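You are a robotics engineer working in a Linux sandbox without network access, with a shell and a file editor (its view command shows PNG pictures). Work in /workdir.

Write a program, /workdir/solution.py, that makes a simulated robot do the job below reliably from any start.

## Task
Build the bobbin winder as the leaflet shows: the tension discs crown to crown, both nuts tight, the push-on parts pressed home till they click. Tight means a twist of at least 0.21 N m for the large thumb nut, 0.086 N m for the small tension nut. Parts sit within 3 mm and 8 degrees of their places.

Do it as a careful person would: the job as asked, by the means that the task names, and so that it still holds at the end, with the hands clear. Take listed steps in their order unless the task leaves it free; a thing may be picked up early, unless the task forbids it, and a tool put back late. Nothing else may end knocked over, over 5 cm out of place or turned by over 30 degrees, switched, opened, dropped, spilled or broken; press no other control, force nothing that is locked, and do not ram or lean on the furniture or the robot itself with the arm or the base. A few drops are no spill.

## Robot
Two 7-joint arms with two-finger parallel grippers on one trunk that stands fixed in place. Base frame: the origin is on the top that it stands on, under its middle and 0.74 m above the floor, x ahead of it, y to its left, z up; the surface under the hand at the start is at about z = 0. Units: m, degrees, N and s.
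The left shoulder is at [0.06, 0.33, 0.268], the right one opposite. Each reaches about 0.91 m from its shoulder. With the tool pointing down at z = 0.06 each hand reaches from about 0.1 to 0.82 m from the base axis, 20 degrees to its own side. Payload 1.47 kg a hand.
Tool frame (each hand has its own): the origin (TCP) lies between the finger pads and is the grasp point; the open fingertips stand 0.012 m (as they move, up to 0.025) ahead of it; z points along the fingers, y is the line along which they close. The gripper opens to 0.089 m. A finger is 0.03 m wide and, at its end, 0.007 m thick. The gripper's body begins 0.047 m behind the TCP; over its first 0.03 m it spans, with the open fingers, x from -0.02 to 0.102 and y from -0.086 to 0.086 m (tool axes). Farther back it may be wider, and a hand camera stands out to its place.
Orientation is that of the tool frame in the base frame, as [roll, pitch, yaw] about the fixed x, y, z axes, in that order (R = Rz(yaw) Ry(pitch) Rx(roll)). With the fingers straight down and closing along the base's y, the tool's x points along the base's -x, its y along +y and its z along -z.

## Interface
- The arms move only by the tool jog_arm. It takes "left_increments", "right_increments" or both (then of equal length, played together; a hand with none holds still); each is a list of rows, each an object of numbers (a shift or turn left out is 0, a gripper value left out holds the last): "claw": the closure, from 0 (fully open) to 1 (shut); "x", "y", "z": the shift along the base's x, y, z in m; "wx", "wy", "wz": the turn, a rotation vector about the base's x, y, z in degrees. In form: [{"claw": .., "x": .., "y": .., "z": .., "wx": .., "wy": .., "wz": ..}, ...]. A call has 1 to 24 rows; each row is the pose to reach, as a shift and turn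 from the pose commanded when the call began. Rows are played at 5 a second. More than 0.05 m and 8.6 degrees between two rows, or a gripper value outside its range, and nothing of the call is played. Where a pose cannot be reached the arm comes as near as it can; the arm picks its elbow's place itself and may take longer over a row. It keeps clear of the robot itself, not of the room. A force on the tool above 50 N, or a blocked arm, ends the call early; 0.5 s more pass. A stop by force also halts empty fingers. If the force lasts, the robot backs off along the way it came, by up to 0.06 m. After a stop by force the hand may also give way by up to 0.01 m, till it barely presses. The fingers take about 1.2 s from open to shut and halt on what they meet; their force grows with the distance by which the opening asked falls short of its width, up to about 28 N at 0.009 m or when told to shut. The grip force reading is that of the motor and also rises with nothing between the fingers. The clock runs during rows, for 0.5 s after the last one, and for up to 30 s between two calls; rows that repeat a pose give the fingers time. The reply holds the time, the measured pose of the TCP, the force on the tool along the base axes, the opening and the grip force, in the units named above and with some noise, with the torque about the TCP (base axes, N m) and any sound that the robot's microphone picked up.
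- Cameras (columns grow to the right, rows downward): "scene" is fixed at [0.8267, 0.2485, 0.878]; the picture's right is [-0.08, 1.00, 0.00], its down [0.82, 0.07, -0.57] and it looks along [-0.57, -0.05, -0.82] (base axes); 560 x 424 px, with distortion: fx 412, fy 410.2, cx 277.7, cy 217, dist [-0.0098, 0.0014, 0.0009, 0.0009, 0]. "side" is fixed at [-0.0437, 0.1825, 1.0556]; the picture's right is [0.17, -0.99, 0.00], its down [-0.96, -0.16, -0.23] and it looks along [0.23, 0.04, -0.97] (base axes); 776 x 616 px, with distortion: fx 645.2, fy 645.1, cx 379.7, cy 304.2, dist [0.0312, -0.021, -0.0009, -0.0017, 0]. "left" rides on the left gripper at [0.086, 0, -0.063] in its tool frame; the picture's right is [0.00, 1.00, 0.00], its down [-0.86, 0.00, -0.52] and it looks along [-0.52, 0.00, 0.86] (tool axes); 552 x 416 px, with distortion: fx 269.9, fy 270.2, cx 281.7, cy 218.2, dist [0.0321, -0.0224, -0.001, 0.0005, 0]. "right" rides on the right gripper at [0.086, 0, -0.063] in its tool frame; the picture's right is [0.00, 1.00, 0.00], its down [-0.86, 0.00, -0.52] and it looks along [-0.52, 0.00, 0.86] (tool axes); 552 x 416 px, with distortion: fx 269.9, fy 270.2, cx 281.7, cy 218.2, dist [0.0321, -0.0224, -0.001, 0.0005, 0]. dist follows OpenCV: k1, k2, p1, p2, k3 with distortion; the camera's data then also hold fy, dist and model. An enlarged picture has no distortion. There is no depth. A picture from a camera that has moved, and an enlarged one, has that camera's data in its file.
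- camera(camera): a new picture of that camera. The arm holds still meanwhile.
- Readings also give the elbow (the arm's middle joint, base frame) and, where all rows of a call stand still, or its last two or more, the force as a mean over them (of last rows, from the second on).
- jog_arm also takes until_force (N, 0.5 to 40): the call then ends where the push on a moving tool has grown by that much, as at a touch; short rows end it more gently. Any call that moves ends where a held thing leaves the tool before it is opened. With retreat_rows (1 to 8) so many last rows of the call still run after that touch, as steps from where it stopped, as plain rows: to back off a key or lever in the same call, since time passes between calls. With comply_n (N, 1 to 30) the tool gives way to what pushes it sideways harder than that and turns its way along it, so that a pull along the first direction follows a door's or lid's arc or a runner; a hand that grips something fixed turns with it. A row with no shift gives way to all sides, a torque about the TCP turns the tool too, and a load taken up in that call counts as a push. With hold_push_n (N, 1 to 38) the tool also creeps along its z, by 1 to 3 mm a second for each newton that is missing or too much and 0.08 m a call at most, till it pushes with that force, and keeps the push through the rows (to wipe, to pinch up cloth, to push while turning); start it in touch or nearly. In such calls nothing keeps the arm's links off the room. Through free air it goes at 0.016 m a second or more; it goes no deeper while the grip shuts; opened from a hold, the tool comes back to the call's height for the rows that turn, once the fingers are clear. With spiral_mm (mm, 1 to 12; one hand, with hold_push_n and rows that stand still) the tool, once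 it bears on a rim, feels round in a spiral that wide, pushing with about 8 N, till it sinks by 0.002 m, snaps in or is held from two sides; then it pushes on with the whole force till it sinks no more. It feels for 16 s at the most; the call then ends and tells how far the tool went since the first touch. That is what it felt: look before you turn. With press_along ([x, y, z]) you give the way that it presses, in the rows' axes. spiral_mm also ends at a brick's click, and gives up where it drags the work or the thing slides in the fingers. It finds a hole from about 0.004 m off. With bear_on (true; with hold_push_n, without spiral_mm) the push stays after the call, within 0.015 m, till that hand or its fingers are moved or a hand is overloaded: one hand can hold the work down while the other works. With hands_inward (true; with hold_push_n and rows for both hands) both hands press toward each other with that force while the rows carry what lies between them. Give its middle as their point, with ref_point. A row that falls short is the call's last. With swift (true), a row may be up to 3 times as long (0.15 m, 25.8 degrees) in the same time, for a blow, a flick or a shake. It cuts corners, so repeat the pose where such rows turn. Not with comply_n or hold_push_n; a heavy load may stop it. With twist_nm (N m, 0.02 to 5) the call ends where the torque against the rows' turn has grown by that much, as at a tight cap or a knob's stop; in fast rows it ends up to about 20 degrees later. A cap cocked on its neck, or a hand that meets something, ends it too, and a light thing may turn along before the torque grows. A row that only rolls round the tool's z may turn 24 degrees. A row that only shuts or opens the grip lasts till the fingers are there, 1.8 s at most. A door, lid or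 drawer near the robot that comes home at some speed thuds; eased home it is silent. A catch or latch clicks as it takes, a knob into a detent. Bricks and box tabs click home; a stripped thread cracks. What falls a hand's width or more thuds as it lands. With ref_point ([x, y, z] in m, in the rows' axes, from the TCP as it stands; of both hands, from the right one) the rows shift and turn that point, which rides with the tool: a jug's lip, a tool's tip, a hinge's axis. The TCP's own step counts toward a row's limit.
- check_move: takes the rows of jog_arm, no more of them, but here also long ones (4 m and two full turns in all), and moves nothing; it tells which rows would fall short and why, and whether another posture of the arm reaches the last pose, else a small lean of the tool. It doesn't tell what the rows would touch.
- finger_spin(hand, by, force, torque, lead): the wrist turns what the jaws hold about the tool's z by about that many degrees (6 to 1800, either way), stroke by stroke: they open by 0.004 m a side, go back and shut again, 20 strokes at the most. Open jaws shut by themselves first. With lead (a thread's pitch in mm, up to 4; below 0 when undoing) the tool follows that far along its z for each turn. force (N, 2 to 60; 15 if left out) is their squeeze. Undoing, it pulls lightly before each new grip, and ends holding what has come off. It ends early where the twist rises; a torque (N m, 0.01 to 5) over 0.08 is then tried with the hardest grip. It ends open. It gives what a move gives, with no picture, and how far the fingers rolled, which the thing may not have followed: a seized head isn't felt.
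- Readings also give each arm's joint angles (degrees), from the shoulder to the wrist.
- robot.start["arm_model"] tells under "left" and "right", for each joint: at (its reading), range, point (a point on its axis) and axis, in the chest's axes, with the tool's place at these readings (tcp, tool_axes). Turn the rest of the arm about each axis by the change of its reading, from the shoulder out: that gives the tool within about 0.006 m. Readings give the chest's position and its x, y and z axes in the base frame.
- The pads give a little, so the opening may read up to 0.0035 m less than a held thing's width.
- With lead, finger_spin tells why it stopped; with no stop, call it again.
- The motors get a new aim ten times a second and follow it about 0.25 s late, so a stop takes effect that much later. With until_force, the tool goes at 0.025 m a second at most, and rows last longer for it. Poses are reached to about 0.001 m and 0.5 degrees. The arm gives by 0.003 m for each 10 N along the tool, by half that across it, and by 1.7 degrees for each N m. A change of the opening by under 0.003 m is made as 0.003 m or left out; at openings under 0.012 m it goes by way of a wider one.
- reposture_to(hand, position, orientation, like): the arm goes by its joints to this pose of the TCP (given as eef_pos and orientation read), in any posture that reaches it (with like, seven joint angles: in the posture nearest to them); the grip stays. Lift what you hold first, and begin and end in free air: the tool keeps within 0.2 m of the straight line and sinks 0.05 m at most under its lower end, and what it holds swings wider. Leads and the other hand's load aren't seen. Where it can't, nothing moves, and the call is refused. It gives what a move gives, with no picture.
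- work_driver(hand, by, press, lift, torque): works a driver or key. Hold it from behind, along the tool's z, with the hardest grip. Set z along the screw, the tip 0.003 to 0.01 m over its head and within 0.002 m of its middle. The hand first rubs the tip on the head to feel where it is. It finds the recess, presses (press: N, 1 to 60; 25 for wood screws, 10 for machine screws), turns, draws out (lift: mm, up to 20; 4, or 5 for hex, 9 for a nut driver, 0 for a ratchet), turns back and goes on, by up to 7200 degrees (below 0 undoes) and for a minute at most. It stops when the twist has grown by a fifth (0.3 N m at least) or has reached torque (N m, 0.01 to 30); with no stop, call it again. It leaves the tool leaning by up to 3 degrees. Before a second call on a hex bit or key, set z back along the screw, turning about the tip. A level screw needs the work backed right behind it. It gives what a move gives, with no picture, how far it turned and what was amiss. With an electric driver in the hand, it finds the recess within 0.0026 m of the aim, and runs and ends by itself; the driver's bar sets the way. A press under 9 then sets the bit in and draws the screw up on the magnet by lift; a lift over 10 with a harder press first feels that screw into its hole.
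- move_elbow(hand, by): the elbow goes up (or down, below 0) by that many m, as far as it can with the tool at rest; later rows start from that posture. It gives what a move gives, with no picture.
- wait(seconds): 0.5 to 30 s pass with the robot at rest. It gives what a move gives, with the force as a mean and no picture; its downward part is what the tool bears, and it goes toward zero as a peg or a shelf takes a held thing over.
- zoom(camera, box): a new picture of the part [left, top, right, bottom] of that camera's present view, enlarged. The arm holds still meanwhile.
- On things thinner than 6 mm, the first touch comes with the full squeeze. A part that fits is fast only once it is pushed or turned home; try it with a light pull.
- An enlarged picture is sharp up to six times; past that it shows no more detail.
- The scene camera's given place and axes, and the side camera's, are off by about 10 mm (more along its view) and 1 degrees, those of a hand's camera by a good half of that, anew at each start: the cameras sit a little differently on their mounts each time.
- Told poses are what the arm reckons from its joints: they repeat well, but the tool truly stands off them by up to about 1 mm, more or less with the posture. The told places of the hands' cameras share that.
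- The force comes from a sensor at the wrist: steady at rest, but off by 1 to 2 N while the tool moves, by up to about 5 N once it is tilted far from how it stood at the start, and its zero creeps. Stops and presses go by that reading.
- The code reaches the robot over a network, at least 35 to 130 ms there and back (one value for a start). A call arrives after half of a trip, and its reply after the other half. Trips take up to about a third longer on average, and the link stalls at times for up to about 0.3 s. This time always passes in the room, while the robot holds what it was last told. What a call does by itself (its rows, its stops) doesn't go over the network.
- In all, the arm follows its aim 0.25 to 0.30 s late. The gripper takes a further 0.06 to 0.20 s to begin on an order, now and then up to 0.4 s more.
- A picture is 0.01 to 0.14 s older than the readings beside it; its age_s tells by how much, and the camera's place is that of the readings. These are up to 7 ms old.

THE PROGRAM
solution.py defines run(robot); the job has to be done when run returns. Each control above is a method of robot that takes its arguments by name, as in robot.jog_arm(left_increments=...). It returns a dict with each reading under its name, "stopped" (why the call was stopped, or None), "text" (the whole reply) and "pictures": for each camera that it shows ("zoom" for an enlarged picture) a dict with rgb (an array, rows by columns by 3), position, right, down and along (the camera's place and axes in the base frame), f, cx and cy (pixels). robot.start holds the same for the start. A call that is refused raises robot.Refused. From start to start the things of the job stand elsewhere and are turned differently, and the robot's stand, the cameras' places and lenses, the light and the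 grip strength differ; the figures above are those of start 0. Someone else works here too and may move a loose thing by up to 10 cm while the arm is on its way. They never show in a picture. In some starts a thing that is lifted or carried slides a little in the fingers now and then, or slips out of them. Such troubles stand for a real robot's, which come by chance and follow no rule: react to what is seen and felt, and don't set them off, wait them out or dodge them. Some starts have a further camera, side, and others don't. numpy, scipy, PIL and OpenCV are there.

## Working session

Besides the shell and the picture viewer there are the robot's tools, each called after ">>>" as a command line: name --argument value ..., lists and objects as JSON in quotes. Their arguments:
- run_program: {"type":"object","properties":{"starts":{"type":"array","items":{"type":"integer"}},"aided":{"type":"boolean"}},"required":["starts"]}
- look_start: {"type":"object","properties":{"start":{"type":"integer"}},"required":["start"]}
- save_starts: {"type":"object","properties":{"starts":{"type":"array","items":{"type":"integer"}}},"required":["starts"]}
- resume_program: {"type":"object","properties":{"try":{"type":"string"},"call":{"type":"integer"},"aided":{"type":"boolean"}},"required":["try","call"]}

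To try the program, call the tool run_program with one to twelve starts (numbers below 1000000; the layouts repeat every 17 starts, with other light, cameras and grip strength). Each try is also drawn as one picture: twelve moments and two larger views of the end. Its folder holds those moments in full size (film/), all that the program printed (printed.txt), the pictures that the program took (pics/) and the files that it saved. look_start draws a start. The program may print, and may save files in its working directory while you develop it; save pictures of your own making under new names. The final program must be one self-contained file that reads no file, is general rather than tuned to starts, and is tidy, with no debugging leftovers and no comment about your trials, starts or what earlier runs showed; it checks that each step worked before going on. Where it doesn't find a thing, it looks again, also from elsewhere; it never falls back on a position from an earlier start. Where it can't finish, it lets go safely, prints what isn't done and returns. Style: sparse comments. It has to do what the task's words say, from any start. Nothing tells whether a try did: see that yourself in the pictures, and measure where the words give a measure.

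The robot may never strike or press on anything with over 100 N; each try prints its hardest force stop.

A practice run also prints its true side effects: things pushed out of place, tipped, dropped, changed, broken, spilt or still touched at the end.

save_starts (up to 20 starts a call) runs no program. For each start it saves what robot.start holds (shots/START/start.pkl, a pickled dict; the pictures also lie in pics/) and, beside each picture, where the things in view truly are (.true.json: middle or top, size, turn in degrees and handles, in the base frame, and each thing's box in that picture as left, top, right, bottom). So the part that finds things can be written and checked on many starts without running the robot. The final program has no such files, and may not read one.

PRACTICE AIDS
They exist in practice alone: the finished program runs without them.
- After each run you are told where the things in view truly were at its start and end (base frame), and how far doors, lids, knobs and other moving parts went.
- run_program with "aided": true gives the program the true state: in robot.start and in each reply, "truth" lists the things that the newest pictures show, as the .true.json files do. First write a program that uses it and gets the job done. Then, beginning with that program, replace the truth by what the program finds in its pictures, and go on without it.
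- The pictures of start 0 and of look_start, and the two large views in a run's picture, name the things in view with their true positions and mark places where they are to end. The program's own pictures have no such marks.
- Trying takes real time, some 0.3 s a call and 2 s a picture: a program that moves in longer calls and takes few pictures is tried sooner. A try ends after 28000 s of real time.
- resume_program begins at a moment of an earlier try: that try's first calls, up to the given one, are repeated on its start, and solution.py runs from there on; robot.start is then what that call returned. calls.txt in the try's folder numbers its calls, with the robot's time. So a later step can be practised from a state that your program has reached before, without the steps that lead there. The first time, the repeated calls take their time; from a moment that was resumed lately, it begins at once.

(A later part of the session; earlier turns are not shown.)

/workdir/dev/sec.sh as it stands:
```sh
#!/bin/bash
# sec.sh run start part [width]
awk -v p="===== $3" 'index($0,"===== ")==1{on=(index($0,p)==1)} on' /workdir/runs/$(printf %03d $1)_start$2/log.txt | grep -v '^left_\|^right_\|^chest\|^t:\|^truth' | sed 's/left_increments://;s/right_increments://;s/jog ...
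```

```bash
cd /workdir && dev/sec.sh 29 21 "large nut" 260 | head -150
```

```text
===== large nut 608.7 110.269883326
 [611.0] reposture_to hand:left like:[116, -32, -40, 113, -20, 93, 20] -> [239. 18.1 379.9] w28.1 F [ 0.2 0.6 -0.3] dq 5.0 | 
 REFUSED reposture_to {'hand': 'left', 'position': '[0.16, 0.157, 0.33]', 'orientation': '[180.0, -0.0, -60.0]', 'like': '[127.403, -72.756, -28.277, 138.748, -28.66, 109.372, 48.069]'} reposture_to was refused: it found no way there; nothing moved
 REFUSED reposture_to {'hand': 'left', 'position': '[0.184, 0.093, 0.365]', 'orientation': '[178.885, 2.023, -60.611]', 'like': '[119.002, -50.978, -32.289, 125.724, -22.83, 100.636, 32.685]'} reposture_to was refused: it found no way there; nothing moved
 REFUSED reposture_to {'hand': 'left', 'position': '[0.208, 0.056, 0.375]', 'orientation': '[179.128, 1.562, -60.374]', 'like': '[114.801, -40.089, -34.294, 119.212, -19.915, 96.268, 24.992]'} reposture_to was refused: it found no way there; nothing moved
 [612.8] reposture_to hand:left like:[111, -27, -36, 104, -16, 98, 16] -> [238.5 19. 420. ] w28.1 F [ 0.3 0.1 -0.2] dq 1.0 | 
 [616.5] reposture_to hand:left like:[130, -63, -24, 121, -24, 118, -133] -> [159.6 157.5 420.1] w28.1 F [0.1 0.6 0.2] dq 2.0 | 
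 REFUSED reposture_to {'hand': 'left', 'position': '[0.16, 0.157, 0.33]', 'orientation': '[180.0, 0.0, 120.0]', 'like': '[127.371, -72.749, -28.284, 138.744, -28.664, 109.367, -131.969]'} reposture_to was refused: it found no way there; nothing moved
 REFUSED reposture_to {'hand': 'left', 'position': '[0.163, 0.157, 0.375]', 'orientation': '[179.764, -0.016, 120.393]', 'like': '[127.535, -67.225, -25.892, 129.822, -26.082, 113.083, -133.484]'} reposture_to was refused: it found no way there; nothing moved
 REFUSED reposture_to {'hand': 'left', 'position': '[0.162, 0.157, 0.398]', 'orientation': '[179.716, 0.051, 120.287]', 'like': '[127.618, -64.462, -24.696, 125.361, -24.791, 114.942, -134.242]'} reposture_to was refused: it found no way there; nothing moved
 [619.2] reposture_to hand:right like:[91, 12, 17, 109, 25, 58, 104] -> [-175.8 158.6 213. ] w32.8 F [-0.9 -0.1 -0.6] dq 4.0 | 
 [621.6] reposture_to hand:right like:[99, 33, 6, 93, 7, 50, 66] -> [-120. 264.8 111.3] w32.8 F [-0.3 0. 0. ] dq 1.0 | 
 REFUSED reposture_to {'hand': 'right', 'position': '[-0.029, 0.277, 0.097]', 'orientation': '[180.0, 0.0, 79.237]', 'like': '[98.347, 35.361, -0.0, 89.614, -0.006, 55.025, 19.118]'} reposture_to was refused: it found no way there; nothing moved
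 REFUSED reposture_to {'hand': 'right', 'position': '[-0.075, 0.272, 0.103]', 'orientation': '[-175.499, 1.501, 56.943]', 'like': '[98.474, 34.18, 3.55, 91.157, 2.847, 52.663, 42.809]'} reposture_to was refused: it found no way there; nothing moved
 [622.7] reposture_to hand:right like:[99, 34, 5, 92, 4, 51, 55] -> [-98. 268. 107.] w32.8 F [-0.3 0.2 0.1] dq 3.0 | 
 REFUSED reposture_to {'hand': 'right', 'position': '[-0.075, 0.272, 0.103]', 'orientation': '[-175.499, 1.501, 56.943]', 'like': '[98.474, 34.18, 3.55, 91.157, 2.847, 52.663, 42.809]'} reposture_to was refused: it found no way there; nothing moved
 REFUSED reposture_to {'hand': 'right', 'position': '[-0.029, 0.277, 0.097]', 'orientation': '[-180.0, -0.0, -100.763]', 'like': '[98.348, 35.339, -0.0, 89.65, -0.006, 55.011, -160.881]'} reposture_to was refused: it found no way there; nothing moved
 [626.2] reposture_to hand:right like:[97, 35, 4, 91, 1, 53, -52] -> [-63.4 273. 101.1] w32.8 F [-0.2 0.1 0.1] dq 4.0 | 
 REFUSED reposture_to {'hand': 'right', 'position': '[-0.029, 0.277, 0.097]', 'orientation': '[-180.0, -0.0, -100.763]', 'like': '[98.348, 35.339, -0.0, 89.65, -0.006, 55.011, -160.881]'} reposture_to was refused: it found no way there; nothing moved
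 REFUSED reposture_to {'hand': 'right', 'position': '[-0.046, 0.275, 0.098]', 'orientation': '[179.037, -1.448, -154.108]', 'like': '[96.274, 35.069, 3.95, 90.125, -0.753, 54.355, -105.941]'} reposture_to was refused: it found no way there; nothing moved
 [627.9] reposture_to hand:right like:[94, 31, 8, 87, -1, 60, -51] -> [-63.7 272.5 152.5] w32.8 F [-0.3 0.1 0.5] dq 1.0 | 
 REFUSED reposture_to {'hand': 'right', 'position': '[-0.029, 0.277, 0.097]', 'orientation': '[180.0, 0.0, 79.237]', 'like': '[68.081, 42.751, 40.104, 88.291, -30.268, 60.195, 36.757]'} reposture_to was refused: it found no way there; nothing moved
 REFUSED reposture_to {'hand': 'right', 'position': '[-0.045, 0.269, 0.111]', 'orientation': '[-178.898, 1.314, 116.194]', 'like': '[80.841, 36.976, 24.452, 87.896, -15.834, 60.247, -6.971]'} reposture_to was refused: it found no way there; nothing moved
 REFUSED reposture_to {'hand': 'right', 'position': '[-0.054, 0.27, 0.129]', 'orientation': '[-178.176, -0.421, 134.336]', 'like': '[87.22, 34.088, 16.626, 87.698, -8.617, 60.274, -28.836]'} reposture_to was refused: it found no way there; nothing moved
 REFUSED reposture_to {'hand': 'right', 'position': '[-0.029, 0.277, 0.097]', 'orientation': '[-180.0, -0.0, -100.763]', 'like': '[68.071, 42.729, 40.104, 88.328, -30.259, 60.178, -143.242]'} reposture_to was refused: it found no way there; nothing moved
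 REFUSED reposture_to {'hand': 'right', 'position': '[-0.045, 0.269, 0.111]', 'orientation': '[-178.687, -1.102, -153.835]', 'like': '[80.835, 36.964, 24.452, 87.914, -15.829, 60.239, -96.971]'} reposture_to was refused: it found no way there; nothing moved
 [629.9] reposture_to hand:right like:[87, 34, 17, 88, -9, 60, -74] -> [-53.1 269.6 129.1] w32.8 F [0. 0.3 0.8] dq 3.0 | 
 REFUSED reposture_to {'hand': 'right', 'position': '[-0.045, 0.269, 0.111]', 'orientation': '[-178.687, -1.102, -153.835]', 'like': '[80.835, 36.964, 24.452, 87.914, -15.829, 60.239, -96.971]'} reposture_to was refused: it found no way there; nothing moved
 [632.7] reposture_to hand:right like:[86, 29, 29, 93, -38, 58, -121] -> [-94.6 277.5 176.1] w32.8 F [0.4 0.4 0.6] dq 1.0 | 
 REFUSED reposture_to {'hand': 'right', 'position': '[-0.033, 0.262, 0.099]', 'orientation': '[180.0, 18.0, -105.0]', 'like': '[63.956, 31.38, 40.09, 109.864, -47.322, 36.806, -121.515]'} reposture_to was refused: it found no way there; nothing moved
 [633.8] reposture_to hand:right like:[74, 31, 35, 101, -43, 47, -121] -> [-58.6 275.5 134.2] w32.8 F [0.2 0.6 0.3] dq 1.0 | 
 REFUSED reposture_to {'hand': 'right', 'position': '[-0.033, 0.262, 0.099]', 'orientation': '[180.0, 18.0, -105.0]', 'like': '[63.956, 31.38, 40.09, 109.864, -47.322, 36.806, -121.515]'} reposture_to was refused: it found no way there; nothing moved
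 [634.9] reposture_to hand:right like:[69, 31, 38, 106, -46, 42, -121] -> [-44.3 269.8 115.4] w32.8 F [0. 0.2 0.4] dq 1.0 | 
 REFUSED reposture_to {'hand': 'right', 'position': '[-0.033, 0.262, 0.099]', 'orientation': '[180.0, 18.0, -105.0]', 'like': '[63.956, 31.38, 40.09, 109.864, -47.322, 36.806, -121.515]'} reposture_to was refused: it found no way there; nothing moved
 [636.9] reposture_to hand:right like:[70, 36, 40, 101, -50, 51, -89] -> [-39.8 266. 98.8] w32.8 F [0.2 0.1 0.8] dq 0.0 | 
 [638.9] jog 2r:claw=0.00 -> [-39.5 265.9 98.7] w88.6 F [0.2 0.2 0.9] | 
 [639.9] wait seconds:0.5 -> [-39.5 265.9 98.6] w88.6 F [0.2 0.1 0.7] | 
 view 112 right at [-29. 277. 8.] 200
 view 113 right at [-29. 277. 8.] 52.800000000000004
 seen [-29. 277. 8.] [('large nut', 84, np.float64(0.75), 0, [-29.4, 277.2, 8.4])]
 [643.5] reposture_to hand:right like:[69, 33, 41, 101, -48, 53, -91] -> [-40. 265.4 122.6] w88.6 F [0.3 0.4 0.8] dq 0.0 | 
 REFUSED reposture_to {'hand': 'right', 'position': '[-0.033, 0.269, 0.122]', 'orientation': '[180.0, -0.001, -111.029]', 'like': '[98.776, 32.018, 0.0, 90.688, -0.004, 57.294, -150.187]'} reposture_to was refused: it found no way there; nothing moved
 REFUSED reposture_to {'hand': 'right', 'position': '[-0.027, 0.256, 0.102]', 'orientation': '[-174.282, 6.256, -123.315]', 'like': '[83.938, 32.609, 20.8, 95.894, -23.952, 55.297, -120.594]'} reposture_to was refused: it found no way there; nothing moved
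 [644.7] reposture_to hand:right like:[77, 33, 31, 98, -36, 54, -106] -> [-32. 257.9 107. ] w88.6 F [-0.2 0.2 0.8] dq 1.0 | 
 REFUSED reposture_to {'hand': 'right', 'position': '[-0.027, 0.256, 0.102]', 'orientation': '[-174.282, 6.256, -123.315]', 'like': '[83.938, 32.609, 20.8, 95.894, -23.952, 55.297, -120.594]'} reposture_to was refused: it found no way there; nothing moved
 [651.1] reposture_to hand:right like:[90, 39, 37, 42, 36, 117, 45] -> [-264.5 88.4 487.5] w88.6 F [-2.2 -0.5 -0.4] dq 2.0 | 
 REFUSED reposture_to {'hand': 'right', 'position': '[-0.03, 0.268, 0.097]', 'orientation': '[-179.999, 0.001, 83.971]', 'like': '[98.569, 33.772, -0.0, 92.229, -0.004, 53.998, 14.605]'} reposture_to was refused: it found no way there; nothing moved
 [652.7] reposture_to hand:right like:[94, 36, 19, 67, 18, 85, 30] -> [-213.3 217.8 255.3] w88.6 F [-0.9 -0.2 -0.4] dq 2.0 | 
 REFUSED reposture_to {'hand': 'right', 'position': '[-0.03, 0.268, 0.097]', 'orientation': '[-179.999, 0.001, 83.971]', 'like': '[98.569, 33.772, -0.0, 92.229, -0.004, 53.998, 14.605]'} reposture_to was refused: it found no way there; nothing moved
 [653.9] reposture_to hand:right like:[95, 35, 11, 80, 8, 69, 22] -> [-129.4 254.3 162.2] w88.6 F [-0.3 0. -0.1] dq 2.0 | 
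 REFUSED reposture_to {'hand': 'right', 'position': '[-0.03, 0.268, 0.097]', 'orientation': '[-179.999, 0.001, 83.971]', 'like': '[98.569, 33.772, -0.0, 92.229, -0.004, 53.998, 14.605]'} reposture_to was refused: it found no way there; nothing moved
 [656.5] reposture_to hand:right like:[85, 27, 30, 74, 17, 78, -19] -> [-226. 212.4 336.5] w88.6 F [-0.9 0. -0.5] dq 1.0 | 
 [658.5] reposture_to hand:right like:[78, 34, 41, 85, -44, 56, -28] -> [-117.5 322.1 223.6] w88.6 F [0.4 0.1 0.8] dq 0.0 | 
 REFUSED reposture_to {'hand': 'right', 'position': '[-0.034, 0.265, 0.096]', 'orientation': '[180.0, 11.999, -111.029]', 'like': '[65.827, 34.594, 40.099, 103.671, -40.645, 44.818, -121.842]'} reposture_to was refused: it found no way there; nothing moved
 [660.2] reposture_to hand:right like:[72, 34, 41, 95, -42, 50, -75] -> [-75.2 298.9 157.4] w88.6 F [0.4 0.4 0.8] dq 0.0 | 
 REFUSED reposture_to {'hand': 'right', 'position': '[-0.034, 0.265, 0.096]', 'orientation': '[180.0, 11.999, -111.029]', 'like': '[65.827, 34.594, 40.099, 103.671, -40.645, 44.818, -121.842]'} reposture_to was refused: it found no way there; nothing moved
 [661.5] reposture_to hand:right like:[69, 34, 41, 99, -42, 47, -98] -> [-54.6 283.2 126.9] w88.6 F [0.1 0.4 0.6] dq 1.0 | 
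 REFUSED reposture_to {'hand': 'right', 'position': '[-0.034, 0.265, 0.096]', 'orientation': '[180.0, 11.999, -111.029]', 'like': '[65.827, 34.594, 40.099, 103.671, -40.645, 44.818, -121.842]'} reposture_to was refused: it found no way there; nothing moved
 REFUSED reposture_to {'hand': 'right', 'position': '[-0.03, 0.268, 0.097]', 'orientation': '[179.999, -0.001, -96.029]', 'like': '[67.49, 41.073, 40.104, 90.984, -29.602, 58.977, -147.746]'} reposture_to was refused: it found no way there; nothing moved
 [663.5] reposture_to hand:right like:[68, 38, 41, 95, -36, 53, -123] -> [-40.1 277.1 111.4] w88.6 F [-0.1 0.2 0.5] dq 0.0 | 
 REFUSED reposture_to {'hand': 'right', 'position': '[-0.03, 0.268, 0.097]', 'orientation': '[179.999, -0.001, -96.029]', 'like': '[67.49, 41.073, 40.104, 90.984, -29.602, 58.977, -147.746]'} reposture_to was refused: it found no way there; nothing moved
 REFUSED reposture_to {'hand': 'right', 'position': '[-0.035, 0.273, 0.104]', 'orientation': '[-179.201, 3.694, -105.375]', 'like': '[67.545, 39.586, 40.652, 92.942, -32.851, 56.389, -135.323]'} reposture_to was refused: it found no way there; nothing moved
 [665.8] reposture_to hand:right like:[68, 38, 53, 92, -11, 48, -80] -> [-223.8 255.8 202.2] w88.6 F [-0.6 0.1 -0.3] dq 0.0 | 
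 REFUSED reposture_to {'hand': 'right', 'position': '[-0.03, 0.268, 0.097]', 'orientation': '[-179.999, 0.001, 83.971]', 'like': '[67.501, 41.095, 40.104, 90.948, -29.611, 58.993, 32.255]'} reposture_to was refused: it found no way there; nothing moved
 [667.8] reposture_to hand:right like:[68, 39, 47, 92, -20, 53, -24] -> [-131.9 267.7 144.9] w88.6 F [-0.4 0.4 -0.1] dq 0.0 | 
 REFUSED reposture_to {'hand': 'right', 'position': '[-0.03, 0.268, 0.097]', 'orientation': '[-179.999, 0.001, 83.971]', 'like': '[67.501, 41.095, 40.104, 90.948, -29.611, 58.993, 32.255]'} reposture_to was refused: it found no way there; nothing moved
 REFUSED reposture_to {'hand': 'right', 'position': '[-0.082, 0.27, 0.12]', 'orientation': '[-174.823, -4.357, 112.299]', 'like': '[67.851, 40.098, 43.252, 91.474, -24.855, 55.897, 4.177]'} reposture_to was refused: it found no way there; nothing moved
 REFUSED reposture_to {'hand': 'right', 'position': '[-0.03, 0.273, 0.097]', 'orientation': '[179.999, 19.999, -96.029]', 'like': '[99.022, 25.197, -0.016, 113.244, -13.261, 22.739, -153.566]'} reposture_to was refused: it found no way there; nothing moved
 [670.5] reposture_to hand:right like:[84, 32, 23, 103, -17, 38, -89] -> [-95.4 265.2 90.8] w88.6 F [-0.3 0.2 0.2] dq 2.0 | 
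 REFUSED reposture_to {'hand': 'right', 'position': '[-0.03, 0.273, 0.097]', 'orientation': '[179.999, 19.999, -96.029]', 'like': '[99.022, 25.197, -0.016, 113.244, -13.261, 22.739, -153.566]'} reposture_to was refused: it found no way there; nothing moved
 [672.0] reposture_to hand:right like:[91, 29, 12, 108, -16, 30, -121] -> [-64.7 267.2 86.3] w88.6 F [0.1 0.2 0.5] dq 1.0 | 
 REFUSED reposture_to {'hand': 'right', 'position': '[-0.03, 0.273, 0.097]', 'orientation': '[179.999, 19.999, -96.029]', 'like': '[99.022, 25.197, -0.016, 113.244, -13.261, 22.739, -153.566]'} reposture_to was refused: it found no way there; nothing moved
 REFUSED reposture_to {'hand': 'right', 'position': '[-0.033, 0.269, 0.097]', 'orientation': '[180.0, -0.001, -111.029]', 'like': '[98.776, 33.919, -0.0, 91.989, -0.004, 54.092, -150.187]'} reposture_to was refused: it found no way there; nothing moved
 [675.5] reposture_to hand:right like:[94, 31, 7, 100, -8, 42, -135] -> [-40.8 270.9 87.7] w88.6 F [-0.2 0.3 0.5] dq 3.0 | 
 REFUSED reposture_to {'hand': 'right', 'position': '[-0.033, 0.269, 0.097]', 'orientation': '[180.0, -0.001, -111.029]', 'like': '[98.776, 33.919, -0.0, 91.989, -0.004, 54.092, -150.187]'} reposture_to was refused: it found no way there; nothing moved
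 REFUSED reposture_to {'hand': 'right', 'position': '[-0.034, 0.27, 0.091]', 'orientation': '[179.32, 3.26, -115.456]', 'like': '[95.088, 32.81, 5.0, 95.844, -5.352, 48.496, -141.894]'} reposture_to was refused: it found no way there; nothing moved
 [682.4] reposture_to hand:right like:[78, 30, 39, 95, 14, 53, 43] -> [-234.2 216.9 201.6] w88.6 F [-0.5 0. -0.7] dq 1.0 | 
 REFUSED reposture_to {'hand': 'right', 'position': '[-0.03, 0.268, 0.097]', 'orientation': '[-179.999, 0.001, 83.971]', 'like': '[98.569, 33.772, -0.0, 92.229, -0.004, 53.998, 14.605]'} reposture_to was refused: it found no way there; nothing moved
 [683.7] reposture_to hand:right like:[88, 32, 19, 94, 7, 53, 28] -> [-138.1 246.8 130.9] w88.6 F [-0.3 0. -0.3] dq 1.0 | 
 REFUSED reposture_to {'hand': 'right', 'position': '[-0.03, 0.268, 0.097]', 'orientation': '[-179.999, 0.001, 83.971]', 'like': '[98.569, 33.772, -0.0, 92.229, -0.004, 53.998, 14.605]'} reposture_to was refused: it found no way there; nothing moved
 [684.7] reposture_to hand:right like:[93, 33, 10, 93, 4, 53, 21] -> [-85.8 257.7 108.6] w88.6 F [-0.4 0.3 -0.1] dq 2.0 | 
 REFUSED reposture_to {'hand': 'right', 'position': '[-0.03, 0.268, 0.097]', 'orientation': '[-179.999, 0.001, 83.971]', 'like': '[98.569, 33.772, -0.0, 92.229, -0.004, 53.998, 14.605]'} reposture_to was refused: it found no way there; nothing moved
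 [687.5] reposture_to hand:right like:[91, 23, 14, 97, 8, 62, -38] -> [-110.1 208. 169.2] w88.6 F [-0.3 0.3 -0.1] dq 3.0 | 
 REFUSED reposture_to {'hand': 'right', 'position': '[-0.031, 0.264, 0.096]', 'orientation': '[179.999, 11.999, -96.029]', 'like': '[63.889, 33.656, 40.094, 105.775, -37.5, 40.985, -139.781]'} reposture_to was refused: it found no way there; nothing moved
 [689.3] reposture_to hand:right like:[76, 28, 28, 102, -15, 51, -88] -> [-53.9 236.2 118.5] w88.6 F [-0.7 0.2 -0.1] dq 1.0 | 
 REFUSED reposture_to {'hand': 'right', 'position': '[-0.031, 0.264, 0.096]', 'orientation': '[179.999, 11.999, -96.029]', 'like': '[63.889, 33.656, 40.094, 105.775, -37.5, 40.985, -139.781]'} reposture_to was refused: it found no way there; nothing moved
 [690.7] reposture_to hand:right like:[70, 31, 35, 104, -27, 46, -114] -> [-38.4 249.7 103.8] w88.6 F [0. 0.3 0.2] dq 2.0 | 
 REFUSED reposture_to {'hand': 'right', 'position': '[-0.031, 0.264, 0.096]', 'orientation': '[179.999, 11.999, -96.029]', 'like': '[63.889, 33.656, 40.094, 105.775, -37.5, 40.985, -139.781]'} reposture_to was refused: it found no way there; nothing moved
 [694.6] reposture_to hand:right like:[73, 38, 34, 96, -11, 51, 6] -> [-93.2 246.3 83.2] w88.6 F [-0.5 0.1 -0.1] dq 0.0 | 
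 REFUSED reposture_to {'hand': 'right', 'position': '[-0.03, 0.273, 0.097]', 'orientation': '[-179.999, -11.999, 83.971]', 'like': '[64.312, 35.277, 40.094, 103.364, -38.038, 42.128, 39.94]'} reposture_to was refused: it found no way there; nothing moved
 REFUSED reposture_to {'hand': 'right', 'position': '[-0.057, 0.26, 0.087]', 'orientation': '[-175.619, -4.896, 92.003]', 'like': '[68.806, 36.739, 36.947, 99.882, -24.319, 46.264, 23.17]'} reposture_to was refused: it found no way there; nothing moved
 [695.7] reposture_to hand:right like:[71, 37, 35, 98, -17, 48, 15] -> [-74.5 252.9 84.6] w88.6 F [-0.6 0.9 0.1] dq 1.0 | 
 REFUSED reposture_to {'hand': 'right', 'position': '[-0.057, 0.26, 0.087]', 'orientation': '[-175.619, -4.896, 92.003]', 'like': '[68.806, 36.739, 36.947, 99.882, -24.319, 46.264, 23.17]'} reposture_to was refused: it found no way there; nothing moved
 [698.5] reposture_to hand:right like:[77, 58, 48, 81, 0, 17, 18] -> [-259.9 378.3 155.7] w88.6 F [-0.3 0.3 0.1] dq 2.0 | 
 REFUSED reposture_to {'hand': 'right', 'position': '[-0.03, 0.273, 0.14]', 'orientation': '[179.999, 19.999, -96.029]', 'like': '[98.241, 20.71, 1.188, 111.95, -11.808, 28.504, -155.233]'} reposture_to was refused: it found no way there; nothing moved
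 [701.0] reposture_to hand:right like:[88, 39, 25, 97, -7, 23, -68] -> [-182.3 316.8 105.8] w88.6 F [-0.1 0.2 -0.2] dq 2.0 | 
 REFUSED reposture_to {'hand': 'right', 'position': '[-0.03, 0.273, 0.14]', 'orientation': '[179.999, 19.999, -96.029]', 'like': '[98.241, 20.71, 1.188, 111.95, -11.808, 28.504, -155.233]'} reposture_to was refused: it found no way there; nothing moved
 [702.9] reposture_to hand:right like:[92, 30, 13, 104, -10, 26, -111] -> [-109. 296.1 113.6] w88.6 F [0.4 0.1 0.2] dq 2.0 | 
 REFUSED reposture_to {'hand': 'right', 'position': '[-0.03, 0.273, 0.14]', 'orientation': '[179.999, 19.999, -96.029]', 'like': '[98.241, 20.71, 1.188, 111.95, -11.808, 28.504, -155.233]'} reposture_to was refused: it found no way there; nothing moved
 [704.9] reposture_to hand:right like:[68, 36, 40, 101, -43, 50, -105] -> [-36.7 265.6 96.5] w88.6 F [0.5 0.3 0.3] dq 0.0 | 
 [707.0] jog 2r:claw=0.56 -> [-37.4 266.1 96.1] w39.6 F [0.2 0.3 0.3] | 
 [708.0] wait seconds:0.5 -> [-37.4 266.1 96.1] w39.6 F [0.3 0.1 0.4] | 
 view 114 right at [-29. 277. 8.] 52.800000000000004
 seen [-29. 277. 8.] [('large nut', 80, np.float64(0.72), 0, [-29.6, 277.1, 8.4])]
PICK large nut right cost 11.4 lean 12 off [-0.18 -0.11 0. ] [ 0. -0. 0.] grip [-7.13 0. 30.49]
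 [709.2] jog 2r:x=-0.18 y=-0.11 z=-45.79 wx=0.00 wy=-0.00 -> [-37.7 266.4 51.2] w39.6 F [0.2 0.4 0.8] | 
 [710.8] jog 5r:z=-19.21 until_force:4 -> [-37.6 266.4 30.9] w39.2 F [0.2 0.3 0.6] | 
 [712.6] jog 6r:z=-5.82 until_force:3 -> [-37.4 266.5 26.9] w39.6 F [ 0.3 -0.8 3. ] | 
 [713.4] jog 1r:z=2.82 -> [-37.4 266.1 27.5] w39.6 F [0.3 0.1 0.5] | 
 [715.0] jog 3r:claw=1.00 -> [-37.3 265.9 27.9] w26.6 F [ 0.4 -0.2 0.7] | 
 [716.1] wait seconds:0.5 -> [-37.3 265.9 27.9] w26.6 F [0.4 0. 0.5] | 
 view 115 right at [-29. 277. 8.] 50.0
GRIP large nut rest [-0.04 0.02 0.02 0.12 0.16 -0.66] 0.58
 [717.2] jog 2r:z=6.00 -> [-37.4 266. 34.6] w26.6 F [ 0.2 0.3 -0.1] | 
 [718.4] jog 2r:z=62.00 -> [-38. 265.8 96.3] w26.6 F [ 0.3 0. -0.1] | 
REARRANGE large nut 0.000931353277832469 -> 6.832908798837714e-12 [255.22 70.56 0. ]
 [720.3] reposture_to hand:left like:[114, -52, -33, 115, -27, 110, -142] -> [251.5 139.6 420.2] w28.1 F [-0.2 0.2 0.1] dq 2.0 | 
 [726.8] reposture_to hand:right like:[55, 43, 70, 102, -59, 16, -171] -> [-262.7 294. 305.5] w26.6 F [-0.1 -0.2 -0.8] dq 1.0 | 
 [730.5] reposture_to hand:right like:[68, -1, 0, 140, -16, 34, -116] -> [242. 66.5 120.6] w26.6 F [0.1 0.3 0.1] dq 7.0 | 
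 [731.4] reposture_to hand:right like:[68, 2, 0, 141, -18, 30, -114] -> [242.8 66.5 95.6] w26.6 F [0.1 0.1 0.1] dq 7.0 | 
 [733.2] jog 2r:z=-52.00 -> [242.8 66.2 44.7] w26.6 F [ 0.4 0.3 -0.2] | 
 [735.9] jog 10r:z=-14.00 until_force:3 -> [242.6 66.4 30.3] w26.6 F [ 0.2 0.2 -0.1] | 
 [738.1] jog 2r:claw=0.57 -> [242.5 66.5 30.3] w38.9 F [ 0.3 -0.1 0.5] | 
 [739.1] jog 2r:z=66.00 -> [241.9 66.1 95.8] w38.9 F [0.3 0.2 0.4] | 
 [742.0] reposture_to hand:left like:[52, -73, -28, 139, -29, 109, -132] -> [252.9 382.5 330.3] w28.1 F [ 0. -0.2 0.1] dq 1.0 | 
 [743.6] reposture_to hand:right like:[71, -10, 0, 123, 0, 66, -109] -> [197.2 71.2 252.8] w38.9 F [-0.3 0.1 0.3] dq 2.0 | 
 [745.4] jog 2r:claw=0.00 -> [196.8 70.7 252.5] w88.9 F [ 0.2 0. -0.1] | 
 [746.4] wait seconds:0.5 -> [196.8 70.7 252.5] w88.9 F [0.1 0. 0.2] | 
 view 116 right at [256. 71. 8.] 300
 view 117 right at [257. 65. 8.] 80
 seen [257. 65. 8.] [('large nut', 54, np.float64(0.57), 0, [255.0, 70.9, 8.4])]
 view 118 right at [210. -16. 20.] 80
 seen [210. -16. 20.] []
 view 119 right at [170. 188. 20.] 80
 seen [170. 188. 20.] []
 view 120 right at [230. -42. 8.] 80
 seen [230. -42. 8.] []
 [749.5] reposture_to hand:right like:[64, 7, 0, 132, 0, 41, -88] -> [255. 70.6 96.9] w88.9 F [ 0.1 0.2 -0.2] dq 0.0 | 
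 [751.1] jog 2r:claw=0.56 -> [255. 70.7 96.8] w38.9 F [0. 0. 0.2] | 
 [752.2] wait seconds:0.5 -> [255. 70.7 96.8] w38.9 F [0. 0.2 0.1] | 
 view 121 right at [255. 71. 8.] 52.800000000000004
 seen [255. 71. 8.] [('large nut', 86, np.float64(0.74), 0, [254.7, 71.0, 8.4])]
PICK large nut right cost 3.6 lean 0 off [-0.29 0.02 -0. ] [ 0. 0. -0.] grip [ 0. 0. 29.07]
 [753.5] jog 2r:x=-0.29 y=0.02 z=-49.00 wx=0.00 wy=0.00 -> [254.6 70.9 48.2] w38.9 F [0. 0.2 0.2] | 
 [755.1] jog 5r:z=-16.00 until_force:4 -> [254.4 70.7 31.9] w38.9 F [0.1 0.4 0.2] | 
 [756.3] jog 3r:z=-3.00 until_force:3 -> [254.6 71. 29.5] w38.9 F [0.3 0.3 0.4] | 
 [757.9] jog 3r:claw=1.00 -> [254.5 70.8 29.6] w27.7 F [0.4 0.4 0.4] | 
 [759.0] wait seconds:0.5 -> [254.5 70.8 29.6] w27.7 F [0.3 0.2 0.4] | 
 view 122 right at [255. 71. 8.] 50.0
GRIP large nut rest [-0.1 0.33 0.07 0.02 0.33 -0.01] 0.68
```

```bash
cd /workdir && dev/sec.sh 29 21 "large nut" 420 | grep -v REFUSED | awk '/HOME large nut/{on=1} on' | head -90
```

```text
HOME large nut [-0.23 -0.07] 0.75 49
 [769.3] jog 1r:x=-0.28 y=-0.14 z=-21.91 wx=0.11 wy=-0.08 -> [114. 219.7 91.8] w27.7 F [ 0.1 -0.1 -0.3] | 
 ease h 17.32 off [-0.33 -0.65] F [0. 0. 0.] drift [0. 0.] rot [ 0.3 0.07 -0.02] w 27.7 
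 [770.3] jog 2r:x=0.33 y=-0.17 z=-2.00 -> [115.4 219.6 90. ] w27.7 F [ 0. 0.1 -0.5] | 
 ease h 15.52 off [-0.18 0.72] F [-0.1 0.2 -0.2] drift [ 0.33 -0.17] rot [ 0.21 0.11 -0.02] w 27.7 
 [771.3] jog 2r:x=-0.37 y=-0.07 z=-2.00 -> [114.3 218.9 87.8] w27.7 F [ 0. 0. -0.5] | 
 ease h 13.32 off [ 0.51 -0.38] F [-0.1 0.1 -0.2] drift [-0.05 -0.23] rot [ 0.21 0.11 -0.02] w 27.7 
 [772.3] jog 2r:x=0.18 y=0.27 z=-2.00 -> [115.2 219.6 85.9] w27.7 F [ 0. -0.1 -0.4] | 
 ease h 11.42 off [-0.18 0.52] F [-0.1 0. -0.1] drift [0.13 0.04] rot [ 0.21 0.11 -0.02] w 27.7 
 [773.3] jog 2r:x=-0.27 y=-0.09 z=-2.00 -> [114.4 218.8 84.4] w27.7 F [ 0.1 0.1 -0.4] | 
 ease h 9.92 off [ 0.61 -0.28] F [ 0. 0.2 -0.1] drift [-0.14 -0.06] rot [ 0.21 0.11 -0.02] w 27.7 
 [774.3] jog 2r:x=0.14 y=0.33 z=-2.00 -> [114.6 219.4 81.9] w27.4 F [-0.4 -0.1 0.1] | 
 ease h 7.42 off [ 0.01 -0.08] F [-0.5 0. 0.4] drift [-0.01 0.28] rot [ 0.21 0.11 -0.02] w 27.4 
EASED large nut h 7.42 way 11.3 lift 0.0 snaps 0
 [776.5] finger_spin hand:right by:1800 force:15 torque:0.273 lead:1.25 -> [114.6 219.4 81.9] w27.4 F [ 0.2 -0.2 0.3] the wrist has no room to roll | fingers rolled: 0.0 / strokes: 0
 [778.0] wait seconds:1 -> [114.6 219.4 81.9] w27.4 F [ 0.1 -0.2 0. ] | 
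 [779.2] jog 3r:claw=1.00 -> [114.6 219.4 81.9] w27.4 F [-0.1 -0.1 0.2] | 
 [780.4] jog 3r:wx=0.00 wy=0.02 wz=-2.20 -> [114.6 219.4 81.9] w27.4 F [-0.1 -0.1 0.3] | 
 [781.6] jog 3r:wx=0.00 wy=0.02 wz=-2.20 -> [114.5 219.4 81.9] w27.4 F [-0.3 0.1 0.2] | 
 [782.8] jog 3r:wx=0.00 wy=0.02 wz=-2.20 -> [114.5 219.4 81.8] w27.4 F [-0.1 0.2 0.2] | 
 [784.1] jog 3r:wx=0.00 wy=0.02 wz=-2.20 -> [114.5 219.5 81.8] w27.4 F [0.1 0.1 0. ] | 
 [785.3] jog 3r:wx=0.00 wy=0.02 wz=-2.20 -> [114.5 219.5 81.8] w27.4 F [0.3 0.1 0.2] | 
 [786.5] jog 3r:wx=0.00 wy=0.02 wz=-2.20 -> [114.5 219.5 81.8] w27.4 F [-0.2 0.2 0.2] | 
 [787.7] jog 3r:wx=0.00 wy=0.02 wz=-2.20 -> [114.4 219.5 81.8] w27.4 F [-0.1 0.4 0.2] | 
 [788.9] jog 3r:wx=0.00 wy=0.02 wz=-2.20 -> [114.4 219.5 81.8] w27.4 F [0. 0.2 0.2] | 
 [790.1] jog 3r:wx=0.00 wy=0.02 wz=-2.20 -> [114.4 219.5 81.8] w27.4 F [0. 0.3 0.3] | 
 [791.3] jog 3r:wx=0.00 wy=0.02 wz=-2.20 -> [114.4 219.5 81.8] w27.4 F [-0.1 0.2 0.2] | 
 [792.5] jog 3r:wx=0.01 wy=0.02 wz=-2.20 -> [114.4 219.5 81.8] w27.4 F [-0.1 0.2 0.4] | 
 [793.7] jog 3r:wx=0.01 wy=0.02 wz=-2.20 -> [114.4 219.5 81.8] w27.4 F [-0.1 0.1 0.2] | 
 [794.9] jog 3r:wx=0.01 wy=0.02 wz=-2.20 -> [114.4 219.5 81.8] w27.4 F [-0.1 0. 0.3] | 
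 [796.1] jog 3r:wx=0.01 wy=0.02 wz=-2.20 -> [114.4 219.5 81.8] w27.4 F [-0.2 0.1 0.1] | 
 [797.4] jog 3r:wx=0.01 wy=0.02 wz=-2.20 -> [114.4 219.5 81.8] w27.4 F [-0.1 0.2 0.1] | 
 [798.6] jog 3r:wx=0.01 wy=0.02 wz=-2.20 -> [114.4 219.5 81.8] w27.4 F [0. 0.2 0. ] | 
 [799.8] jog 3r:wx=0.01 wy=0.02 wz=-2.20 -> [114.4 219.5 81.8] w27.4 F [-0.1 0.1 0.2] | 
 [801.0] jog 3r:wx=0.01 wy=0.02 wz=-2.20 -> [114.4 219.5 81.8] w27.4 F [-0.1 0.4 0. ] | 
 [802.2] jog 3r:wx=0.01 wy=0.02 wz=-2.20 -> [114.4 219.5 81.8] w27.4 F [0. 0. 0.2] | 
TWISTS large nut [0. 0. 0. 0.01 0. 0.01 0. 0. 0. 0.01 0. 0.01 0.01 0.01 0.01 0.01 0.01 0.01 0.01 0.01] over seat 8.0
 [803.6] jog 2r:claw=0.60 -> [114.4 219.5 81.8] w35.6 F [ 0.1 0. -0.2] | 
 [804.5] jog 1r:z=31.90 -> [114.1 220.4 90.9] w35.3 F [0.3 0.2 1.2] stopped in row 1 (right hand): the arm was blocked (arm near the robot's body); the comman | right hand out of reach, approached as far as the arm can: row 1 (row 1: the arm would meet the other arm; short by 0.004 m and 0.0 degrees) / stops so far: 1
 [805.5] wait seconds:0.5 -> [114.4 218.5 87.5] w35.6 F [-0.1 -0.1 0. ] | stops so far: 1
 view 125 right at [115. 220. 53.] 52.800000000000004
 common shift [-0.1 -0.21 0.51]
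CHECK large nut [-0.2 0.4 6.3 -1.09 0.19 0. ] 0.74
 [807.4] reposture_to hand:right like:[49, 28, 40, 105, -22, 55, -156] -> [114.9 219.6 125.3] w35.6 F [-0.1 0.2 0. ] dq 2.0 | stops so far: 1
 [808.7] jog 2r:claw=0.60 -> [114.7 219.5 124.9] w35.6 F [ 0. -0.2 -0.1] | stops so far: 1
 [811.7] jog 12r:z=-45.00 until_force:4 -> [114.4 220.1 78.8] w35.6 F [-0.2 0. 0.2] | stops so far: 1
 [814.4] finger_spin hand:right by:1800 force:15 torque:0.273 lead:1.25 -> [114.6 220. 78.9] w27.7 F [ 1.3 -0.5 0.4] the wrist has no room to roll | stops so far: 1 / fingers rolled: 0.0 / strokes: 0
 [816.0] wait seconds:1 -> [114.6 220. 78.9] w27.7 F [ 1.2 -0.4 0.3] | stops so far: 1
 [817.2] jog 3r:claw=1.00 -> [114.6 220. 78.9] w27.7 F [ 1.3 -0.5 0.3] | stops so far: 1
 [818.4] jog 3r:wx=0.01 wy=-0.00 wz=-2.20 -> [114.6 220. 78.9] w27.7 F [ 0.6 -0.1 -0.1] | stops so far: 1
 [819.6] jog 3r:wx=0.01 wy=-0.00 wz=-2.20 -> [114.6 220. 78.9] w27.7 F [ 0. 0. -0.1] | stops so far: 1
 [820.8] jog 3r:wx=0.01 wy=-0.00 wz=-2.20 -> [114.6 220. 78.9] w27.7 F [ 0.5 0.2 -0.2] | stops so far: 1
 [822.0] jog 3r:wx=0.01 wy=-0.00 wz=-2.20 -> [114.6 220. 78.9] w27.7 F [ 0.2 0.1 -0.1] | stops so far: 1
 [823.2] jog 3r:wx=0.01 wy=-0.00 wz=-2.20 -> [114.6 220. 78.9] w27.7 F [-0.1 0.1 -0.1] | stops so far: 1
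 [824.4] jog 3r:wx=0.01 wy=-0.00 wz=-2.20 -> [114.6 220. 78.9] w27.7 F [-0.2 0. 0.1] | stops so far: 1
 [825.6] jog 3r:wx=0.01 wy=-0.00 wz=-2.20 -> [114.6 220. 78.9] w27.7 F [ 0. 0.2 -0.1] | stops so far: 1
 [826.9] jog 3r:wx=0.01 wy=-0.00 wz=-2.20 -> [114.6 220. 78.9] w27.7 F [-0.2 0.2 -0.1] | stops so far: 1
 [828.1] jog 3r:wx=0.01 wy=-0.00 wz=-2.20 -> [114.6 220. 78.8] w27.7 F [ 0.1 0.2 -0.2] | stops so far: 1
 [830.1] jog 3r:wx=0.01 wy=-0.00 wz=-2.20 -> [114.6 220. 78.8] w27.7 F [ 0.1 0.6 -0.3] | stops so far: 1
 [831.3] jog 3r:wx=0.01 wy=-0.00 wz=-2.20 -> [114.6 220. 78.8] w27.7 F [ 0. 0.6 -0.3] | stops so far: 1
 [832.5] jog 3r:wx=0.01 wy=-0.00 wz=-2.20 -> [114.6 220. 78.8] w27.7 F [-0.4 0.5 -0.1] | stops so far: 1
 [833.7] jog 3r:wx=0.01 wy=-0.00 wz=-2.20 -> [114.6 220. 78.8] w27.7 F [-0.1 0.6 -0.2] | stops so far: 1
 [834.9] jog 3r:wx=0.01 wy=-0.00 wz=-2.20 -> [114.6 220. 78.8] w27.7 F [0.1 0.5 0. ] | stops so far: 1
 [836.1] jog 3r:wx=0.01 wy=-0.00 wz=-2.20 -> [114.6 220. 78.8] w27.7 F [-0.2 0.6 -0.2] | stops so far: 1
 [837.3] jog 3r:wx=0.00 wy=-0.00 wz=-2.20 -> [114.6 220. 78.8] w27.7 F [-0.2 0.5 -0.1] | stops so far: 1
 [838.5] jog 3r:wx=0.00 wy=-0.00 wz=-2.20 -> [114.6 220. 78.8] w27.7 F [-0.3 0.5 -0.2] | stops so far: 1
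 [839.7] jog 3r:wx=0.00 wy=-0.01 wz=-2.20 -> [114.6 220. 78.8] w27.7 F [-0.4 0.4 0. ] | stops so far: 1
 [841.0] jog 3r:wx=0.00 wy=-0.01 wz=-2.20 -> [114.6 220. 78.8] w27.7 F [-0.3 0.6 -0.2] | stops so far: 1
TWISTS large nut [0. 0.01 0.01 0.02 0.03 0.02 0.02 0.01 0.01 0.01 0.01 0.01 0.01 0.01 0.01 0.01 0.01 0.01 0.01 0.01] over seat 5.0
 [843.0] jog 2r:claw=0.60 -> [114.8 220.3 79.1] w36.0 F [ 0. 0. -0.2] | stops so far: 1
 [844.0] jog 2r:z=45.79 -> [114.7 219.5 109.3] w36.0 F [ 0. 0.2 -0.5] | right hand out of reach, approached as far as the arm can: row 2 (row 2: the arm would meet the other arm; short by 0.016 m and 0.0 degrees) / stops so far: 1
 [845.0] wait seconds:0.5 -> [114.1 220.1 109.5] w36.0 F [-0.1 0. -0.2] | stops so far: 1
 view 126 right at [115. 220. 53.] 52.800000000000004
 common shift [ 0.01 -0.25 0.43]
CHECK large nut [-0.02 0.39 6.06 -1.31 -0.2 0. ] 0.78
 [846.8] reposture_to hand:right like:[49, 28, 40, 105, -22, 55, -156] -> [114.2 219.8 124. ] w36.0 F [ 0. 0.1 -0.2] dq 3.0 | stops so far: 1
 [847.9] jog 2r:claw=0.60 -> [114.4 219.8 124. ] w36.0 F [ 0.1 -0.1 -0.3] | stops so far: 1
 [850.9] jog 12r:z=-45.00 until_force:4 -> [114.6 220.1 79.3] w36.0 F [ 0.3 0. -0.2] | stops so far: 1
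 [853.6] finger_spin hand:right by:1800 force:15 torque:0.273 lead:1.25 -> [114.7 220.1 79.5] w28.1 F [0.4 0. 0.3] the wrist has no room to roll | stops so far: 1 / fingers rolled: 0.0 / strokes: 0
 [855.1] wait seconds:1 -> [114.7 220.1 79.5] w28.1 F [0.5 0. 0.3] | stops so far: 1
 [856.3] jog 3r:claw=1.00 -> [114.7 220.1 79.5] w28.1 F [0.3 0. 0.2] | stops so far: 1
 [857.5] jog 3r:wx=0.01 wy=0.00 wz=-2.20 -> [114.7 220.1 79.5] w28.1 F [ 0.1 0. -0.2] | stops so far: 1
 [858.8] jog 3r:wx=0.01 wy=0.00 wz=-2.20 -> [114.7 220.1 79.5] w28.1 F [ 0.1 -0.1 -0.1] | stops so far: 1
 [860.0] jog 3r:wx=0.01 wy=0.00 wz=-2.20 -> [114.7 220.1 79.5] w28.1 F [ 0.2 -0.1 0. ] | stops so far: 1
 [861.2] jog 3r:wx=0.01 wy=0.00 wz=-2.20 -> [114.7 220.1 79.5] w28.1 F [-0.2 -0.2 0. ] | stops so far: 1
 [862.4] jog 3r:wx=0.01 wy=0.00 wz=-2.20 -> [114.7 220.1 79.4] w28.1 F [-0.2 0.2 -0.1] | stops so far: 1
 [863.6] jog 3r:wx=0.01 wy=0.00 wz=-2.20 -> [114.7 220.1 79.4] w28.1 F [-0.2 -0.3 -0.1] | stops so far: 1
 [864.8] jog 3r:wx=0.01 wy=0.00 wz=-2.20 -> [114.7 220.1 79.4] w28.1 F [-0.1 -0.2 -0.1] | stops so far: 1
 [866.0] jog 3r:wx=0.01 wy=0.00 wz=-2.20 -> [114.7 220.1 79.4] w28.1 F [-0.2 0. -0.2] | stops so far: 1
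 [867.2] jog 3r:wx=0.01 wy=0.00 wz=-2.20 -> [114.7 220.1 79.4] w28.1 F [-0.1 0.1 -0.1] | stops so far: 1
```

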